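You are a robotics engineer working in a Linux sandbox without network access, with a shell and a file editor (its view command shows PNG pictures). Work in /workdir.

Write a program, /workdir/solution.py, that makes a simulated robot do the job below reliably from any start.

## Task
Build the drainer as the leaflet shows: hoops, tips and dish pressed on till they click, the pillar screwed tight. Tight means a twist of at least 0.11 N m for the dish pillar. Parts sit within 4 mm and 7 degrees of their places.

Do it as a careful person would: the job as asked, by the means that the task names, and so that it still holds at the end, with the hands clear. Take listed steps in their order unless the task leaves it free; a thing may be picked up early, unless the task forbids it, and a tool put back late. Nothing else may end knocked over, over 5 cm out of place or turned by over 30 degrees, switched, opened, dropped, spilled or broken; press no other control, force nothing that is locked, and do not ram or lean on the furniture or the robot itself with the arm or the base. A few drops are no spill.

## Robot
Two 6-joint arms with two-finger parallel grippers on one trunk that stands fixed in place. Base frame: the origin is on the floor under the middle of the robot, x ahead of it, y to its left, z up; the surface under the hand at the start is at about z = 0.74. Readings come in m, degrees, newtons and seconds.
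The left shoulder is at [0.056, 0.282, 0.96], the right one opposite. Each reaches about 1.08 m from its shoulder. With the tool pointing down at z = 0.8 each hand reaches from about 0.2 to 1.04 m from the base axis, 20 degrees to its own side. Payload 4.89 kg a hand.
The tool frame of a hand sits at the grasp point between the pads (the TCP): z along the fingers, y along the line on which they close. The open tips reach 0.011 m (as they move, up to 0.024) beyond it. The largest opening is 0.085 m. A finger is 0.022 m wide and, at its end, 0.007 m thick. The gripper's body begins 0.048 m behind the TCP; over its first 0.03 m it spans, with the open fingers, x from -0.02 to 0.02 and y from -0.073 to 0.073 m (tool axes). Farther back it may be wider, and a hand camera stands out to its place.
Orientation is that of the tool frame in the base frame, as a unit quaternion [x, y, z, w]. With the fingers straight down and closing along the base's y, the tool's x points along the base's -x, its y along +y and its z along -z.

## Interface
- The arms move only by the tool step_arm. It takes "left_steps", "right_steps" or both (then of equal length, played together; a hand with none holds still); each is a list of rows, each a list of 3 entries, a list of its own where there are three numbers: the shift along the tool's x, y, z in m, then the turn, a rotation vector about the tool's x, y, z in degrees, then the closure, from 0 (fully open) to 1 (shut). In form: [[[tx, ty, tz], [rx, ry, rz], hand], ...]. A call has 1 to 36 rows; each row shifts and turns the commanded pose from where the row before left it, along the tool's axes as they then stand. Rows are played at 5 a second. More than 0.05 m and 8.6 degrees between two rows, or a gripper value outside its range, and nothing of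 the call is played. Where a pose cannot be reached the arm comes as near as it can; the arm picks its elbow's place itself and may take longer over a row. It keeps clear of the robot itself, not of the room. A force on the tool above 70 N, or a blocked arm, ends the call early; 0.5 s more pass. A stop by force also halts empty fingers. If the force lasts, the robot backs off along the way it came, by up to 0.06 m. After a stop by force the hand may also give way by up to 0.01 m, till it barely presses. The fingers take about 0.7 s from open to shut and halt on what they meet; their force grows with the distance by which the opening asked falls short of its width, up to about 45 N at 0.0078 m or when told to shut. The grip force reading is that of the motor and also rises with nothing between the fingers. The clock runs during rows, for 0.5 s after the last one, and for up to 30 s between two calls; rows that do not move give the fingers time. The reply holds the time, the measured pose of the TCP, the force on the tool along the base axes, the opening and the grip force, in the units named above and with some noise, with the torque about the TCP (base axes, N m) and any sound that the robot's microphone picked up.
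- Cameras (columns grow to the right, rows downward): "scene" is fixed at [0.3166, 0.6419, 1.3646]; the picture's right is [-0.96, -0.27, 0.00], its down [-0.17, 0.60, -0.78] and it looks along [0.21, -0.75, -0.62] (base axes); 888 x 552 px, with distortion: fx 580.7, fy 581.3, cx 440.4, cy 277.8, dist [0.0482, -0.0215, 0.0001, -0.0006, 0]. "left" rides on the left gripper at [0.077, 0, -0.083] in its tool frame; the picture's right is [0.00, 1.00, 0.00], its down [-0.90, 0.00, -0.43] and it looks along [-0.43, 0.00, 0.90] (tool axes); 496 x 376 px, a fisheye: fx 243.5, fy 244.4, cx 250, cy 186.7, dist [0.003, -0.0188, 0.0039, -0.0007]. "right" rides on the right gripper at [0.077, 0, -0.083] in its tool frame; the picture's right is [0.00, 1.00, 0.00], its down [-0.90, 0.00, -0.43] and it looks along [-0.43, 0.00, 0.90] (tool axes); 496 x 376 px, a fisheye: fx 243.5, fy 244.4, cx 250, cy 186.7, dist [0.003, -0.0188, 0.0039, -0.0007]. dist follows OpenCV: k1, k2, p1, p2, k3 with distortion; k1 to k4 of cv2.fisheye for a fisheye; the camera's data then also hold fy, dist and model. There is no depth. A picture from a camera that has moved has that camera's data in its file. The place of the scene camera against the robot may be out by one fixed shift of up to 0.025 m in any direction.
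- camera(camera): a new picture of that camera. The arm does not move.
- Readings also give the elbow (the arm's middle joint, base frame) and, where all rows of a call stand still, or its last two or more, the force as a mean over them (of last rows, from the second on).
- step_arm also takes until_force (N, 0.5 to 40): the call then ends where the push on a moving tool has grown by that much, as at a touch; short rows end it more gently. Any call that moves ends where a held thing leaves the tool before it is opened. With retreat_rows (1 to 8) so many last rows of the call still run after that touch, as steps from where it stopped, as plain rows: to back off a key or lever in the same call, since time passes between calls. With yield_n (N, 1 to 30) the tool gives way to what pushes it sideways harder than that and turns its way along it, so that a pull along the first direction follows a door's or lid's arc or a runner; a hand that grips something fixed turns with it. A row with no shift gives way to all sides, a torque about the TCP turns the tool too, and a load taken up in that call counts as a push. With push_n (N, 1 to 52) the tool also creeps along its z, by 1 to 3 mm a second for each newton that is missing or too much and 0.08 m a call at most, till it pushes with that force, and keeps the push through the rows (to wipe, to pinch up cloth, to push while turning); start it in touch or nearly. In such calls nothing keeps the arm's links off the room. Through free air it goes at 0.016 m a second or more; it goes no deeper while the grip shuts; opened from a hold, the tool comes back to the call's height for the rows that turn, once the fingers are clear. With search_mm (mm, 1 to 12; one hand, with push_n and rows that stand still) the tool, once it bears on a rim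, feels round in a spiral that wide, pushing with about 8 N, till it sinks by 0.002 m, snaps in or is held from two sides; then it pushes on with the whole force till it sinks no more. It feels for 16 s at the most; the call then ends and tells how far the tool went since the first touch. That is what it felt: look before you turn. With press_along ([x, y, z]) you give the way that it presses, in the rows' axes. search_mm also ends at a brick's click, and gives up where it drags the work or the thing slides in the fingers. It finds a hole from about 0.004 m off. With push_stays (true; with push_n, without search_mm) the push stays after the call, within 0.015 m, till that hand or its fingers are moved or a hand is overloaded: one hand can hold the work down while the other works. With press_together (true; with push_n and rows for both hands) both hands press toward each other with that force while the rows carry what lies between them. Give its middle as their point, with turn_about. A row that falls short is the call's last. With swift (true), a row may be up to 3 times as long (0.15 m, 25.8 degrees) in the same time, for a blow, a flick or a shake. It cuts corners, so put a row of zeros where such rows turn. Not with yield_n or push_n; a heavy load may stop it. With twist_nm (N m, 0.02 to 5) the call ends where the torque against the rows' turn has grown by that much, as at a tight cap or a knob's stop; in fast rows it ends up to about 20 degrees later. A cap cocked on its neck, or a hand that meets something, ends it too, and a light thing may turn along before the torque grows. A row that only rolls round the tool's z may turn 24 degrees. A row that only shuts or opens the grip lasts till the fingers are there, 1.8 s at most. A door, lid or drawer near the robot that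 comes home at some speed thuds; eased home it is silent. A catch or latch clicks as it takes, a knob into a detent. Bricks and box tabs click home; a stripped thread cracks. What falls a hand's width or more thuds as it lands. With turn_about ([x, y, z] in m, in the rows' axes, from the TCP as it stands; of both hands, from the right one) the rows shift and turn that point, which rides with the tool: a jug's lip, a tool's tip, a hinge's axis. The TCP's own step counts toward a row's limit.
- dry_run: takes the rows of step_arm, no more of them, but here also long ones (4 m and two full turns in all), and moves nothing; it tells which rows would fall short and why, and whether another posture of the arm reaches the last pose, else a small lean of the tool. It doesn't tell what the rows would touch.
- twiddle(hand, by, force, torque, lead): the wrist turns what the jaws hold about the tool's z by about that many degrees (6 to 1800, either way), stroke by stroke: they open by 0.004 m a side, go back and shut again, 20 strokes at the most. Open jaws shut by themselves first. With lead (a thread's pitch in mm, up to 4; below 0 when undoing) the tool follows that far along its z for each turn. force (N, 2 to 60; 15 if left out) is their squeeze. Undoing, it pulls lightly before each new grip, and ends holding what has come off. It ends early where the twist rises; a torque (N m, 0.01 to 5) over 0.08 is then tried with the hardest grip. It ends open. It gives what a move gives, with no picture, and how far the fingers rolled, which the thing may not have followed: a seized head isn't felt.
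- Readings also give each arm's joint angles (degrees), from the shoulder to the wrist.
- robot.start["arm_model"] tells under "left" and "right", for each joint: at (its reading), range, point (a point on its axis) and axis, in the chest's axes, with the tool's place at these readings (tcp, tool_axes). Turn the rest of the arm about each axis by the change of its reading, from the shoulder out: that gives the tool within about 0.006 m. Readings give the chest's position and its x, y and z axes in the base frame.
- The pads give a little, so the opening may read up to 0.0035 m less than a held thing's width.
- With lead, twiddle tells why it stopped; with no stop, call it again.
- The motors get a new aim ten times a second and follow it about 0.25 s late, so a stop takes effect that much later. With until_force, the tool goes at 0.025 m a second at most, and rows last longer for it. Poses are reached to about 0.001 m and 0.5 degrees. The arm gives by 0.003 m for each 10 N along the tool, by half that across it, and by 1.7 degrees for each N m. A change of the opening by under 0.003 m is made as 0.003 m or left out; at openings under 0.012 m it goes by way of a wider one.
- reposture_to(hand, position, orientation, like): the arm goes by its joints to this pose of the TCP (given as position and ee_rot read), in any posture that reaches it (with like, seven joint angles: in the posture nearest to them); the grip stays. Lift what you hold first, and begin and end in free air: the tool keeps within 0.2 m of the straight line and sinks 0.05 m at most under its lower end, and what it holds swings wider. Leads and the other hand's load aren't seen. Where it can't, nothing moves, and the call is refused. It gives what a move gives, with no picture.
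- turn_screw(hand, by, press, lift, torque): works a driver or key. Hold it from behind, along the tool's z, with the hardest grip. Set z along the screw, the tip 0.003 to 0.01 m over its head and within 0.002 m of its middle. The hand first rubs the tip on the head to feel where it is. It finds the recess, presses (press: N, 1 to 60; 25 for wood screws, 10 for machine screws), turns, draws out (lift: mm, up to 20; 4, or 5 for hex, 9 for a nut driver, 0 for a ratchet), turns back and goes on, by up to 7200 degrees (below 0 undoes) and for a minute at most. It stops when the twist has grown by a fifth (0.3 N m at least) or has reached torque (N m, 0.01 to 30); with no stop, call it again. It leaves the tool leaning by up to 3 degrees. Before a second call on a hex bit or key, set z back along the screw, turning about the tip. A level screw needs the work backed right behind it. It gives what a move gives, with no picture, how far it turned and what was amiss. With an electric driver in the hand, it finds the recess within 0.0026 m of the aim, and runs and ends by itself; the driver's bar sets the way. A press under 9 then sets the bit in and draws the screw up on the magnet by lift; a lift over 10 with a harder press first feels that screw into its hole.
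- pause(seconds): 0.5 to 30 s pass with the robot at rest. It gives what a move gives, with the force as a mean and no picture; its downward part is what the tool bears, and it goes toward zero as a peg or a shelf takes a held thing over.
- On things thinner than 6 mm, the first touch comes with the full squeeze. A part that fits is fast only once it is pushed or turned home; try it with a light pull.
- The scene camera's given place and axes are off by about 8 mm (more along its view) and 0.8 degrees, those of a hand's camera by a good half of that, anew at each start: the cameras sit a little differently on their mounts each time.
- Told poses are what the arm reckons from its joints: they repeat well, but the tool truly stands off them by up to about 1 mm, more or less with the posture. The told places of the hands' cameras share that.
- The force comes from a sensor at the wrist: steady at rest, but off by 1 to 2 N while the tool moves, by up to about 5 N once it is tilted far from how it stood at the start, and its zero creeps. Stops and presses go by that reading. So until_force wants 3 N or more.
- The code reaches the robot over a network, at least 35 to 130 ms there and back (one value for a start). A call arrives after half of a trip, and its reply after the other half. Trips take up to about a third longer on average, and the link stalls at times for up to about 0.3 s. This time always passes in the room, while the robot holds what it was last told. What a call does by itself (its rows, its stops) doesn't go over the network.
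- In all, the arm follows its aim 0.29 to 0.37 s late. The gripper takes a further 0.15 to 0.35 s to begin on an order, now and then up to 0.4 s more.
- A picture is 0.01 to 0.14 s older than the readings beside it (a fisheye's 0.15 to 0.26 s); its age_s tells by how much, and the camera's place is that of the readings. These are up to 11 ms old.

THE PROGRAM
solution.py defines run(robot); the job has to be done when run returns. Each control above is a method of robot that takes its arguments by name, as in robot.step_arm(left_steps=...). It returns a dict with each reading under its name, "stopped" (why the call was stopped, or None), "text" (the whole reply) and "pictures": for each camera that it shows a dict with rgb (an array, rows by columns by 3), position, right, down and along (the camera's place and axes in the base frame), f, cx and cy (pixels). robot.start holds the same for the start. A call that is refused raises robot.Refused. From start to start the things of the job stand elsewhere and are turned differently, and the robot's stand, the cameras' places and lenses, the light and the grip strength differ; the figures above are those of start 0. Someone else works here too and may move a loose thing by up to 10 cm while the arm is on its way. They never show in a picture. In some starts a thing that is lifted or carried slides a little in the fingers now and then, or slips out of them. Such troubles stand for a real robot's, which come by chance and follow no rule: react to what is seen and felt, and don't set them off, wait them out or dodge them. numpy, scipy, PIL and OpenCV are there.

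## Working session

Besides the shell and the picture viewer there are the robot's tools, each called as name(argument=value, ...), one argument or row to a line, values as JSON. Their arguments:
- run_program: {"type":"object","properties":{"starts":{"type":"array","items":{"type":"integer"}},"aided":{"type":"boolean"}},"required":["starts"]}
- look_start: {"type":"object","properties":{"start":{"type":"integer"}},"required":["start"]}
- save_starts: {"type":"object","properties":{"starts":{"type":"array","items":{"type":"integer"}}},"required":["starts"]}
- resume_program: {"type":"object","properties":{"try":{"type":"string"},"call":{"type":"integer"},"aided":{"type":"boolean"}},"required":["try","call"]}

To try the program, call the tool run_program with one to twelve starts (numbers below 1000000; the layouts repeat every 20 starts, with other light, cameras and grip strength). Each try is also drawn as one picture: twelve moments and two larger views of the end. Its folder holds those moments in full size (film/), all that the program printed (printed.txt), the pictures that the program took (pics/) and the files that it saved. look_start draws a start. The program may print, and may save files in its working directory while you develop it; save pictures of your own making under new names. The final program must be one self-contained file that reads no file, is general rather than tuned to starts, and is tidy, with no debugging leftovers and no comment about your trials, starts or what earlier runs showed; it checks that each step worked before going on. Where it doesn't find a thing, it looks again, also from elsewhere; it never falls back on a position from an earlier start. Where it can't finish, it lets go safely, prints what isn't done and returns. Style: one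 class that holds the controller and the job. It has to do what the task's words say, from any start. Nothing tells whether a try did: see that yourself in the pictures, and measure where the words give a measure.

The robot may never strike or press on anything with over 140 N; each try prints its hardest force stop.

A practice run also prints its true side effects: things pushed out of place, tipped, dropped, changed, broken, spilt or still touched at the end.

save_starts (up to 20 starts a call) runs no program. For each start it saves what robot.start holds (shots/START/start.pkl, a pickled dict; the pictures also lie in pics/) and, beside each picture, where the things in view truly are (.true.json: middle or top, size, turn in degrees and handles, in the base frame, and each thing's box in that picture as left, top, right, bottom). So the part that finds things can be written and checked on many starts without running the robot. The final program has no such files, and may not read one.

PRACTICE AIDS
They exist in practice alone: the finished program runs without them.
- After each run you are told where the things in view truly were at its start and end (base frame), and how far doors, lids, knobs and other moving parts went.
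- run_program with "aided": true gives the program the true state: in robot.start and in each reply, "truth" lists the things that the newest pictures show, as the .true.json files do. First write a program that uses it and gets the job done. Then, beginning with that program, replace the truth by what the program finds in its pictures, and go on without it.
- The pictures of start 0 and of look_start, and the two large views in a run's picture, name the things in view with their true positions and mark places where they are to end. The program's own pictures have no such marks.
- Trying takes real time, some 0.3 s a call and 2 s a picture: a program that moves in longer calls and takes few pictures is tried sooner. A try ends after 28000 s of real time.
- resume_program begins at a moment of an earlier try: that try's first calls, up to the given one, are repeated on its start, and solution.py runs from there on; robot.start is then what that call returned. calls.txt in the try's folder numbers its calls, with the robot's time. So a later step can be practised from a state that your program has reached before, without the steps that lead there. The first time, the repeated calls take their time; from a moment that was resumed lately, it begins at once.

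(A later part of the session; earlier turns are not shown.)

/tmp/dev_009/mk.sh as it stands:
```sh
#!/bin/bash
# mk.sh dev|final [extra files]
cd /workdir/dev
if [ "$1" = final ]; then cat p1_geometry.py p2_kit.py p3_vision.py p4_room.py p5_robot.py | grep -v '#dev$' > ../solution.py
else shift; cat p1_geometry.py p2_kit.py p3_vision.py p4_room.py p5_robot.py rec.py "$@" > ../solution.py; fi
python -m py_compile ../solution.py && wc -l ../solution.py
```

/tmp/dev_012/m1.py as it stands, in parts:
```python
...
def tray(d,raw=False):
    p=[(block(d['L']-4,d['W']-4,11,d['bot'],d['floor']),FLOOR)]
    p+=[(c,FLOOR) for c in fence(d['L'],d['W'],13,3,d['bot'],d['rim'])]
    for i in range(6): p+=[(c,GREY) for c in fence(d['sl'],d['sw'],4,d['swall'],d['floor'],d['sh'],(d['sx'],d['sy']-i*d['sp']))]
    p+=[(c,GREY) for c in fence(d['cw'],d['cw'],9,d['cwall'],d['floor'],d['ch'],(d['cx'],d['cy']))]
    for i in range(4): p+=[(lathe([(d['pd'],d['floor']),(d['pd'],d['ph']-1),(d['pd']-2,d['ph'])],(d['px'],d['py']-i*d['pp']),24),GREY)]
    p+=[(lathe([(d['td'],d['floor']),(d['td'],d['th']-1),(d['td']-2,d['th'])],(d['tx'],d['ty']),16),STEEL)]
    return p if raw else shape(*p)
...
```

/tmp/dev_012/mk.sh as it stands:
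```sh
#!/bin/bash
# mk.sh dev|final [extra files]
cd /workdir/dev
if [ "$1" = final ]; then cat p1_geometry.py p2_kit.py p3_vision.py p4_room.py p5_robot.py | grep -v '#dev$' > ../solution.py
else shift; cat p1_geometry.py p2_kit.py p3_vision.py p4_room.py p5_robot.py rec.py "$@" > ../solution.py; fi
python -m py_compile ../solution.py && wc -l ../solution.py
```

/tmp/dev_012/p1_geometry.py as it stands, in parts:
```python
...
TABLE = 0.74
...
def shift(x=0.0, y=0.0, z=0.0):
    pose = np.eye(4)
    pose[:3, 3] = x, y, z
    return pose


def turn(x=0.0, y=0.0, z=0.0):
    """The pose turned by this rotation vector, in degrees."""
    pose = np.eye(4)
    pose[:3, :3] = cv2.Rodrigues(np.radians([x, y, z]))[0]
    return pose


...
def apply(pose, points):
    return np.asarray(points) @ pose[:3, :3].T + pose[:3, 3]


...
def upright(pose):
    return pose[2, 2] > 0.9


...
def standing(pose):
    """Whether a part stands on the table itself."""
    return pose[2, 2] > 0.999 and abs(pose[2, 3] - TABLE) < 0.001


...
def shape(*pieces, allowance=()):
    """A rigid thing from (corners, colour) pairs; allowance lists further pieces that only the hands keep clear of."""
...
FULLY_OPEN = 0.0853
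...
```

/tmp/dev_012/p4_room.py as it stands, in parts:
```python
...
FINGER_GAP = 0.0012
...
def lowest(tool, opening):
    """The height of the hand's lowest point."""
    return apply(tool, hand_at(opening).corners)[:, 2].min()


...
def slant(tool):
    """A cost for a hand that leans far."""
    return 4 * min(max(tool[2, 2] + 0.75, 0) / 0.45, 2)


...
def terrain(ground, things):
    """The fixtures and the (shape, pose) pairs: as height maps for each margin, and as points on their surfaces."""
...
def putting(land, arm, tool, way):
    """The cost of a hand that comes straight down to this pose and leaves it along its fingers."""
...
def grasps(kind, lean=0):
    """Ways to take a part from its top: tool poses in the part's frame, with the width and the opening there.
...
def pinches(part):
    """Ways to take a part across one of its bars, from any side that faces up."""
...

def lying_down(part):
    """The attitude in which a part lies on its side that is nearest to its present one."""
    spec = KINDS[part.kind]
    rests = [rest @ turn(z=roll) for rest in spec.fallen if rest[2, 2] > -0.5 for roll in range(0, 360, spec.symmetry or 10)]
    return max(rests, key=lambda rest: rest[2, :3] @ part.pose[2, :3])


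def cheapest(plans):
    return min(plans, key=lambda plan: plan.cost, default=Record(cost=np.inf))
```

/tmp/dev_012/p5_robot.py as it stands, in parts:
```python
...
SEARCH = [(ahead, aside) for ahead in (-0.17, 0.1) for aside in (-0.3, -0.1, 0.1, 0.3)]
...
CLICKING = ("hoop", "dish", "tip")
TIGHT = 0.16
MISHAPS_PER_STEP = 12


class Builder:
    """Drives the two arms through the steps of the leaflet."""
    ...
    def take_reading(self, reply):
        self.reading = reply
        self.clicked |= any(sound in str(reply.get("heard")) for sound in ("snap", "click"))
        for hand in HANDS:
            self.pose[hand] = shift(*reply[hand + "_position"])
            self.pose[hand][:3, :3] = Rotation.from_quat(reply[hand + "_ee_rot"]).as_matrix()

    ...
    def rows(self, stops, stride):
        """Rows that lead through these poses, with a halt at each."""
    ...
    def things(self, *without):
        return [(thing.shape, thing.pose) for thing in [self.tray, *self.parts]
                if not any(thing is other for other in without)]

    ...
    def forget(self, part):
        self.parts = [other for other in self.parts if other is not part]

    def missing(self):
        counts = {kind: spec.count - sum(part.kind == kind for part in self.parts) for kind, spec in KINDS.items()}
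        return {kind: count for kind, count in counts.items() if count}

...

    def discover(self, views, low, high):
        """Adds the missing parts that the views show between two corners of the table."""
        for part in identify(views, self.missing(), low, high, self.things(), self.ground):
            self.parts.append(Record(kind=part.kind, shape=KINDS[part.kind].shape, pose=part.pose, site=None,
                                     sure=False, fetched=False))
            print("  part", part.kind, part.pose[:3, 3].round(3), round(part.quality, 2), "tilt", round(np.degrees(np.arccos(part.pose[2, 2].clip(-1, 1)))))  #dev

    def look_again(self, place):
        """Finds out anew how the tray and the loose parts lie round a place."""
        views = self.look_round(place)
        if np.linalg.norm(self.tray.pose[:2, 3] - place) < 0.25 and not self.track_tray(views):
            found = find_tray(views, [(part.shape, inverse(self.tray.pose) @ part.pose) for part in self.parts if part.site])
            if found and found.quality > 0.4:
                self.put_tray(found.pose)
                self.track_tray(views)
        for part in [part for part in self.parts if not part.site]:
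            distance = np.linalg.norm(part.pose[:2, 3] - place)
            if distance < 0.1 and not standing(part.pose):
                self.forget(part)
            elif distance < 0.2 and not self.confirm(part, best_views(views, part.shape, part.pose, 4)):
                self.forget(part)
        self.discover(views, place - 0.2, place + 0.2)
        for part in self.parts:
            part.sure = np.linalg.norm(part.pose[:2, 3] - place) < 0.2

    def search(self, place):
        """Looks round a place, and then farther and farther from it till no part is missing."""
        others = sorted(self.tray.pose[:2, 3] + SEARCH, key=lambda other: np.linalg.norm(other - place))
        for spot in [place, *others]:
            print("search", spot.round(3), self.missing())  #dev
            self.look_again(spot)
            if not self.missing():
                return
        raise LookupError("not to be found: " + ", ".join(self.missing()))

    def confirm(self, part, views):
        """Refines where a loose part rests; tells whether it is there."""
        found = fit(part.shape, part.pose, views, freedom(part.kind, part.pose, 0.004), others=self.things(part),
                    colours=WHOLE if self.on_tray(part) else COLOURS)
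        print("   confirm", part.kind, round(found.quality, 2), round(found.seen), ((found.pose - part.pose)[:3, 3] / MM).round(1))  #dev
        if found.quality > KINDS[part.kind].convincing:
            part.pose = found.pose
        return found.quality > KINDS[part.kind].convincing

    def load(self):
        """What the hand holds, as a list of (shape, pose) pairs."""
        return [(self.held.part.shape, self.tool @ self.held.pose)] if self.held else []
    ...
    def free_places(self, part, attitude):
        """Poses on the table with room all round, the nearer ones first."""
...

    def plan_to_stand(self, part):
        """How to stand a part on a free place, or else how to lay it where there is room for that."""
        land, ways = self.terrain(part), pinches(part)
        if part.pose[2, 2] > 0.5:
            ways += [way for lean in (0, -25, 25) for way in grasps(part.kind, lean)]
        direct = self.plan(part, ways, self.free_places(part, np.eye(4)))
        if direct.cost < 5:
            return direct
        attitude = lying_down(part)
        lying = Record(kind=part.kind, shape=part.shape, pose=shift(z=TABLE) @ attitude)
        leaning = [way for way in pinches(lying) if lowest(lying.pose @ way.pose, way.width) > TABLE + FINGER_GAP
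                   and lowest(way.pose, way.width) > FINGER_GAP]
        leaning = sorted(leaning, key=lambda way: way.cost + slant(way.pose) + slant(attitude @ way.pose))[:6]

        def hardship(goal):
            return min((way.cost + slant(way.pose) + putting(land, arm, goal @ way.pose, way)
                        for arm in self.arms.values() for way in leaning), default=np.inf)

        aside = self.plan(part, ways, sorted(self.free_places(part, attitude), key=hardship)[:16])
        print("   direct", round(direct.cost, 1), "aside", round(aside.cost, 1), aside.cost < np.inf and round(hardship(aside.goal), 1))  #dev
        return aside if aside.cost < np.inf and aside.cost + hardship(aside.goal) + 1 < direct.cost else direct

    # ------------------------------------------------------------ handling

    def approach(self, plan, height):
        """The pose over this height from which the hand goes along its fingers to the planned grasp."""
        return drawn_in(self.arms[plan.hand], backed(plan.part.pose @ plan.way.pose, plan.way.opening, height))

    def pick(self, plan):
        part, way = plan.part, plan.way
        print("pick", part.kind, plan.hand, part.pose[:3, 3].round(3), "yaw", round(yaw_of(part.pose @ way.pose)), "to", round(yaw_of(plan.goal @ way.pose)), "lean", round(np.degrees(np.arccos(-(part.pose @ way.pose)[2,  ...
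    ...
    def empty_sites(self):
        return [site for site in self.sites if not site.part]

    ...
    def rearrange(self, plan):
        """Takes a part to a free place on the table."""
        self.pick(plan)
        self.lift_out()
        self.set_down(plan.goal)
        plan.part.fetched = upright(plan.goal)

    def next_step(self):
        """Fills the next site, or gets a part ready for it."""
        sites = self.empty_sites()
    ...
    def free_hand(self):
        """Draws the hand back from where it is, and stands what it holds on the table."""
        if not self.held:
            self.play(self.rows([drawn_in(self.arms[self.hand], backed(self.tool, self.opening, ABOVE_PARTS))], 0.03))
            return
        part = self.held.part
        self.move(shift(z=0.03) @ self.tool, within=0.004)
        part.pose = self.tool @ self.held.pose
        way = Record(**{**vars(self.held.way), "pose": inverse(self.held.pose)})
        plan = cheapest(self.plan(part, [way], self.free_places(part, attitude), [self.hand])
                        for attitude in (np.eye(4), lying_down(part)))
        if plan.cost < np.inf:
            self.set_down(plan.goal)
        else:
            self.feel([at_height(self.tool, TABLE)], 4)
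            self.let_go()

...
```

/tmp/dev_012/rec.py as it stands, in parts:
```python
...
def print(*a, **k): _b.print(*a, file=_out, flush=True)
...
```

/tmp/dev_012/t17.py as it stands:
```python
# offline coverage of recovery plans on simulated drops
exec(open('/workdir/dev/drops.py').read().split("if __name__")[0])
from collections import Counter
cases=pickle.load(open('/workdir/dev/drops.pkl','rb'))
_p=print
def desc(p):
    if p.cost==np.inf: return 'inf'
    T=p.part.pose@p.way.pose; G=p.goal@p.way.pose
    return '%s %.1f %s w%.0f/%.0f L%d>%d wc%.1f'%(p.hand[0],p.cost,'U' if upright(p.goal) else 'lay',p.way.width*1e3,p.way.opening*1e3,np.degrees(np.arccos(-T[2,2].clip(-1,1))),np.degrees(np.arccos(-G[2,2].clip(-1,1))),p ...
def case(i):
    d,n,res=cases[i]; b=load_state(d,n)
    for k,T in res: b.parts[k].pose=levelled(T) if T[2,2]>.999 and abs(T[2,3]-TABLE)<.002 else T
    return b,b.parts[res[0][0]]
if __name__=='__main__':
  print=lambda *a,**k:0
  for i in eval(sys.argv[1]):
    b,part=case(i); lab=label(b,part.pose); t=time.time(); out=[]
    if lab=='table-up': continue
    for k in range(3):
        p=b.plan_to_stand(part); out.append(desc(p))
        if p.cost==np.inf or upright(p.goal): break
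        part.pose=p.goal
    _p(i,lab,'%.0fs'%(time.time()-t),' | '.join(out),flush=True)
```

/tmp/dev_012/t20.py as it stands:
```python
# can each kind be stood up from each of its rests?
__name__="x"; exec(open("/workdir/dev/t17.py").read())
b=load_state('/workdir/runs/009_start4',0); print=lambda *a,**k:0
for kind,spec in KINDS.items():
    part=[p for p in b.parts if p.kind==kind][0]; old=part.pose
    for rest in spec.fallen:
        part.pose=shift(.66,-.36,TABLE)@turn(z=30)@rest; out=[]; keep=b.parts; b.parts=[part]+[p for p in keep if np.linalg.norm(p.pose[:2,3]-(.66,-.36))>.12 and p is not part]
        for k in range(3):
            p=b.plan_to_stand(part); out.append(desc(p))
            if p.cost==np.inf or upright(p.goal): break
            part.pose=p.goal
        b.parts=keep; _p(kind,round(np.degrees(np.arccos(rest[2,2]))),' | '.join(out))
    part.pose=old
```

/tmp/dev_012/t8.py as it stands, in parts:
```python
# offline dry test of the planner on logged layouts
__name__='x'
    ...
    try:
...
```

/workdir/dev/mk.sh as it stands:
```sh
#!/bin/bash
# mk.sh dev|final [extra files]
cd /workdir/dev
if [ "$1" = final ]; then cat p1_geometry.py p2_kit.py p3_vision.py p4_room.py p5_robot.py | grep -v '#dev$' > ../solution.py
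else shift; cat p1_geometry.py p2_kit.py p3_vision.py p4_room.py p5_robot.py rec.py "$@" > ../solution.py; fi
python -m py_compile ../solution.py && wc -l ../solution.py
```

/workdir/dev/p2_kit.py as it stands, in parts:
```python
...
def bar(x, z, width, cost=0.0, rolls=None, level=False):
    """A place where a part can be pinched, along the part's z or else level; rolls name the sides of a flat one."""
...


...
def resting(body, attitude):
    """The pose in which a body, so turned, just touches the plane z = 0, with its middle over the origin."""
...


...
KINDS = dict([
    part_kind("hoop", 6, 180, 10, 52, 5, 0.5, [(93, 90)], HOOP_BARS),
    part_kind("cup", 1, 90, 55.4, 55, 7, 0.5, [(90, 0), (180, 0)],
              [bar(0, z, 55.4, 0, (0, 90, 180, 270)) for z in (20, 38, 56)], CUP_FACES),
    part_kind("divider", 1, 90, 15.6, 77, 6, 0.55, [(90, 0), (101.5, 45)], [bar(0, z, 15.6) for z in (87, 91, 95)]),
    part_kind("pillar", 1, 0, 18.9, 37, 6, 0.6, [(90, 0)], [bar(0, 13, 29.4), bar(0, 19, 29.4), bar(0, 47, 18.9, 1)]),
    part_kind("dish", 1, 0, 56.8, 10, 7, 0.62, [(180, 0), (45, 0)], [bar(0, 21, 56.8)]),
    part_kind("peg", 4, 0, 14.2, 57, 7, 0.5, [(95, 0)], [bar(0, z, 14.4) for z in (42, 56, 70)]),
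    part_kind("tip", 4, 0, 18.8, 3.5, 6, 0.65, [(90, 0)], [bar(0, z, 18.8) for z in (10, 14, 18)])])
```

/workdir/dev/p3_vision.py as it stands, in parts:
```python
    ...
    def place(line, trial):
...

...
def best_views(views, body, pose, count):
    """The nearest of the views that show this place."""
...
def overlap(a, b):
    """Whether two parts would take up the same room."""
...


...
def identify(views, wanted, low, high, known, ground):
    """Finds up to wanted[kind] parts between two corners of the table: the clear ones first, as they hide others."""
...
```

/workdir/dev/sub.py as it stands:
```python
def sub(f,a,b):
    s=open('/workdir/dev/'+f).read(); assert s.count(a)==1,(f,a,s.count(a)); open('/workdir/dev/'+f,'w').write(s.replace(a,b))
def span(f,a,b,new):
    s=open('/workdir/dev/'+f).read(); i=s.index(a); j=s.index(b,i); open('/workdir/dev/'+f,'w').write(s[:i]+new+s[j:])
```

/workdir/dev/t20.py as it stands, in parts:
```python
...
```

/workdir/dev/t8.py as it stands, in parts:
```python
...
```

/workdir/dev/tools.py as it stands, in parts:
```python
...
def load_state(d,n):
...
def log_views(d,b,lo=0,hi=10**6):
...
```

```bash
cd /workdir/dev; python - <<'E'
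from sub import *
f='p5_robot.py'
span(f,'    def discover(self','    def look_again','''    def add(self, find):
        self.parts.append(Record(kind=find.kind, shape=KINDS[find.kind].shape, pose=find.pose, site=None,
                                 sure=bool(self.ground), fetched=False))
        print("  part", find.kind, find.pose[:3, 3].round(3), round(find.quality, 2), "tilt", round(np.degrees(np.arccos(find.pose[2, 2].clip(-1, 1)))))  #dev

    def discover(self, views, low, high):
        """Adds the missing parts that the views show between two corners of the table; returns the doubtful finds."""
        doubtful = []
        for find in identify(views, self.missing(), low, high, self.things(), self.ground):
            if standing(find.pose) or find.quality > BEYOND_DOUBT:
                self.add(find)
            else:
                doubtful.append(find)
                print("  doubtful", find.kind, find.pose[:3, 3].round(3), round(find.quality, 2), "tilt", round(np.degrees(np.arccos(find.pose[2, 2].clip(-1, 1)))))  #dev
        return doubtful

''')
span(f,'        for part in [part for part in self.parts if not part.site]:\n            distance','    def confirm(','''        for part in [part for part in self.parts if not part.site]:
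            distance = np.linalg.norm(part.pose[:2, 3] - place)
            part.sure = distance < 0.2
            if distance < 0.1 and not standing(part.pose):
                self.forget(part)
            elif distance < 0.2 and not self.confirm(part, best_views(views, part.shape, part.pose, 4)):
                self.forget(part)
        return self.discover(views, place - 0.2, place + 0.2)

    def search(self, place):
        """Looks round a place, and then farther and farther from it, till no part is missing.

        A doubtful find gets a closer look, and is believed only if nothing better turns up."""
        spots = [place, *sorted(self.tray.pose[:2, 3] + SEARCH, key=lambda other: np.linalg.norm(other - place))]
        doubtful = []
        for done, spot in enumerate(spots, 1):
            print("search", spot.round(3), self.missing())  #dev
            for find in self.look_again(spot):
                doubtful.append(find)
                middle = apply(find.pose, KINDS[find.kind].shape.middle)[:2]
                if np.linalg.norm(spots[:done + 1] - middle, axis=1).min() > 0.07 and len(spots) < 2 * len(SEARCH):
                    spots.insert(done, middle)
            if not self.missing():
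                return
        for find in sorted(doubtful, key=lambda find: -find.quality):
            if find.kind in self.missing() and not any(overlap(find, part) for part in self.parts):
                self.add(find)
        if self.missing():
            raise LookupError("not to be found: " + ", ".join(self.missing()))

''')
sub(f,'''        """Finds out anew how the tray and the loose parts lie round a place."""''','''        """Finds out anew how the tray and the loose parts lie round a place; returns the doubtful finds."""''')
sub(f,'TIGHT = 0.16\n','TIGHT = 0.16\nBEYOND_DOUBT = 0.68\n')
E
cat > inj2.py <<'E'


# test harness: lets go of parts on the way, to practise the recovery
Builder.most = 40
_play, _bring, _next, _attempt = Builder.play, Builder.bring, Builder.next_step, Builder.attempt
CHANCE = dict(hoop=0.17, cup=0.8, divider=0.8, pillar=0.5, dish=0.9, peg=0.3, tip=0.3)
SEARCH[:] = [(0.0, -0.25), (0.0, 0.25), (-0.1, 0.0)]
def _bring2(self, site, goal):
    if not hasattr(self, 'rng'): self.rng = np.random.default_rng(int(abs(self.tray.pose[0, 3]) * 1e6))
    self.inject = not getattr(site, 'dropped', False) and self.rng.random() < CHANCE[site.kind]
    site.dropped = True
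    _bring(self, site, goal)
def _play2(self, rows, **options):
    if getattr(self, 'inject', False) and self.held:
        self.inject = False; wide = float(np.clip(1 - (self.held.way.width + 0.014) / FULLY_OPEN, 0, 1))
        k = int(self.rng.uniform(2, len(rows) - 4)); rows = [list(r) for r in rows[:min(k + 4, 36)]]
        for r in rows[k:]: r[2] = wide
        self.take_reading(self.robot.step_arm(**{self.hand + '_steps': rows})); self.closure[self.hand] = wide
        held, self.held = self.held, None; self.forget(held.part)
        raise RuntimeError('test drop ' + held.part.kind)
    return _play(self, rows, **options)
def _next2(self):
    site = self.empty_sites()[0]; site.tries = getattr(site, 'tries', 0) + 1
    if site.tries > 8:
        _b.print(self.robot.n, 'SKIP', site.kind); print('SKIP', site.kind)
        self.sites = [s for s in self.sites if s is not site and s.host is not site]; return
    _next(self)
Builder.bring, Builder.play, Builder.next_step = _bring2, _play2, _next2
E
cd ..; cat > dev/t22.py <<'E'
__name__="x"; exec(open("/workdir/dev/t17.py").read())
d='/workdir/runs/012_start67'; b=load_state(d,144); V=log_views(d,b,145,156)
b.look_round=lambda p:V
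for f in b.look_again(b.doubts[-1]): b.add(f)
part=b.parts[-1]
for k in range(3):
    p=b.plan_to_stand(part); print(desc(p))
    if p.cost==np.inf or upright(p.goal): break
    part.pose=p.goal
E
python dev/t22.py | grep -v tumbled; python dev/t20.py
```

```text
   confirm peg 0.95 415 [-1.  -0.1  0. ]
  doubtful cup [ 0.864 -0.292  0.768] 0.66 tilt 89
  part cup [ 0.864 -0.292  0.768] 0.66 tilt 89
   direct 57.4 aside 57.2 1.1
r 57.4 U w55/67 L43>45 wc0.4
hoop 93 r 9.5 U w4/16 L33>59 wc5.3
cup 90 r 3.3 U w55/67 L44>45 wc1.6
cup 180 r 1.8 lay w55/67 L44>45 wc0.3 | r 1.6 U w55/67 L44>45 wc0.3
divider 90 r 4.3 U w16/28 L41>60 wc1.3
divider 102 r 0.9 lay w16/28 L3>3 wc0.3 | r 3.0 U w16/28 L41>60 wc0.3
pillar 90 r 3.3 U w29/41 L44>45 wc1.6
dish 180 inf
dish 45 r 0.7 U w57/69 L14>30 wc0.3
peg 95 r 5.8 U w14/26 L35>59 wc1.6
tip 90 r 5.3 U w19/31 L30>59 wc1.6
```

```bash
cd /workdir/dev; python - <<'E'
from sub import *
f='p2_kit.py'
sub(f,'[(180, 0), (45, 0)], [bar(0, 21, 56.8)])','[(180, 0), (75, 0), (45, 0)], [bar(0, 21, 56.8), bar(0, 10, 56.8, 2)])')
sub(f,'[(90, 0)], [bar(0, z, 18.8) for z in (10, 14, 18)])])','[(90, 0)], [bar(0, z, 18.8) for z in (3, 10, 14, 18)])])')
f='p4_room.py'
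span(f,'def lying_down','def cheapest','''def lying_down(part):
    """The attitudes in which a part lies on its side that are nearest to its present one."""
    spec = KINDS[part.kind]
    rests = [rest @ turn(z=roll) for rest in spec.fallen if rest[2, 2] > -0.5 for roll in range(0, 360, spec.symmetry or 10)]
    nearest = max(rests, key=lambda rest: rest[2, :3] @ part.pose[2, :3])
    upside_down = part.pose[2, 2] < -0.9
    return [nearest @ turn(z=roll) for roll in range(0, 360, max(spec.symmetry, 90) if upside_down else 360)]


''')
f='p5_robot.py'
span(f,'    def plan_to_stand','    # ------------------------------------------------------------ handling','''    def plan_to_lay(self, part, ways, attitude):
        """How to lay a part where it is easy to stand up; total counts the cost of that as well."""
        land, lying = self.terrain(part), Record(kind=part.kind, shape=part.shape, pose=shift(z=TABLE) @ attitude)
        leaning = [way for way in pinches(lying) if lowest(attitude @ way.pose, way.width) > FINGER_GAP
                   and lowest(way.pose, way.width) > FINGER_GAP]
        leaning = sorted(leaning, key=lambda way: way.cost + slant(way.pose) + slant(attitude @ way.pose))[:6]

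        def hardship(goal):
            return min((way.cost + slant(way.pose) + putting(land, arm, goal @ way.pose, way)
                        for arm in self.arms.values() for way in leaning), default=np.inf)

        plan = self.plan(part, ways, sorted(self.free_places(part, attitude), key=hardship)[:16])
        plan.total = plan.cost + hardship(plan.goal) + 1 if plan.cost < np.inf else np.inf
        print("   aside", round(plan.cost, 1), round(plan.total, 1))  #dev
        return plan

    def plan_to_stand(self, part):
        """How to stand a part on a free place, or else how to lay it where there is room for that."""
        ways = pinches(part)
        if part.pose[2, 2] > 0.5:
            ways += [way for lean in (0, -25, 25) for way in grasps(part.kind, lean)]
        direct = self.plan(part, ways, self.free_places(part, np.eye(4)))
        if direct.cost < 5:
            return direct
        print("   direct", round(direct.cost, 1))  #dev
        aside = min((self.plan_to_lay(part, ways, attitude) for attitude in lying_down(part)), key=lambda plan: plan.total)
        return aside if aside.total < direct.cost else direct

''')
sub(f,'for attitude in (np.eye(4), lying_down(part)))','for attitude in (np.eye(4), *lying_down(part)))')
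sub(f,'''        plan.part.fetched = upright(plan.goal)
''','''        plan.part.fetched = upright(plan.goal)
        if not upright(plan.goal):
            self.search(plan.goal[:2, 3])
''')
sub('t20.py','for rest in spec.fallen:','for rest in spec.fallen+[resting(spec.shape,turn(y=180))]*(kind=="tip"):')
sub('t20.py','@turn(z=30)@rest','@turn(z=30)@turn(x=.2,y=.1)@rest')
E
cd ..; python dev/t20.py
```

```text
hoop 93 r 9.5 U w4/16 L33>60 wc5.3
cup 90 r 3.3 U w55/67 L45>45 wc1.6
cup 180 r 1.5 lay w55/67 L44>44 wc0.3 | r 1.5 U w55/67 L45>45 wc0.3
divider 90 r 4.4 U w16/28 L41>60 wc1.3
divider 102 r 0.9 lay w16/28 L3>3 wc0.3 | r 3.0 U w16/28 L41>60 wc0.3
pillar 90 r 3.4 U w29/41 L45>45 wc1.6
dish 180 r 5.7 lay w57/69 L45>60 wc2.3 | r 1.2 U w57/69 L45>30 wc0.3
dish 75 r 1.2 U w57/69 L30>45 wc0.3
dish 45 r 0.7 U w57/69 L15>30 wc0.3
peg 95 r 5.8 U w14/26 L35>59 wc1.6
tip 90 r 5.3 U w19/31 L30>59 wc1.6
tip 180 r 4.7 lay w19/31 L45>45 wc3.3 | r 3.1 U w19/31 L44>45 wc1.6
```

```bash
cd /workdir; dev/mk.sh dev inj2.py; python dev/t8.py runs/012_start{67,78} | cut -c1-300
```

```text
1804 ../solution.py
012_start67 15 hL1 hL8 hL9 hL8 hL12 hL8 cR1 dR9 pL2(L46 w29/41) >U pL0 dL0 pL0 pR1 pR1 pR1 tL6 tL7 tL7 tR7
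Traceback (most recent call last):
  File "/workdir/dev/t8.py", line 12, in <module>
    while not all(s.part for s in b.sites) and len(out)<50: b.next_step()
                                                            ~~~~~~~~~~~^^
  File "<string>", line 582, in next_step
  File "<string>", line 568, in rearrange
  File "<string>", line 276, in search
  File "<string>", line 253, in look_again
  File "<string>", line 182, in look_round
  File "<string>", line 173, in look_from
  File "<string>", line 123, in travel
  File "<string>", line 94, in move
  File "<string>", line 81, in play
AttributeError: 'Builder' object has no attribute 'robot'
```

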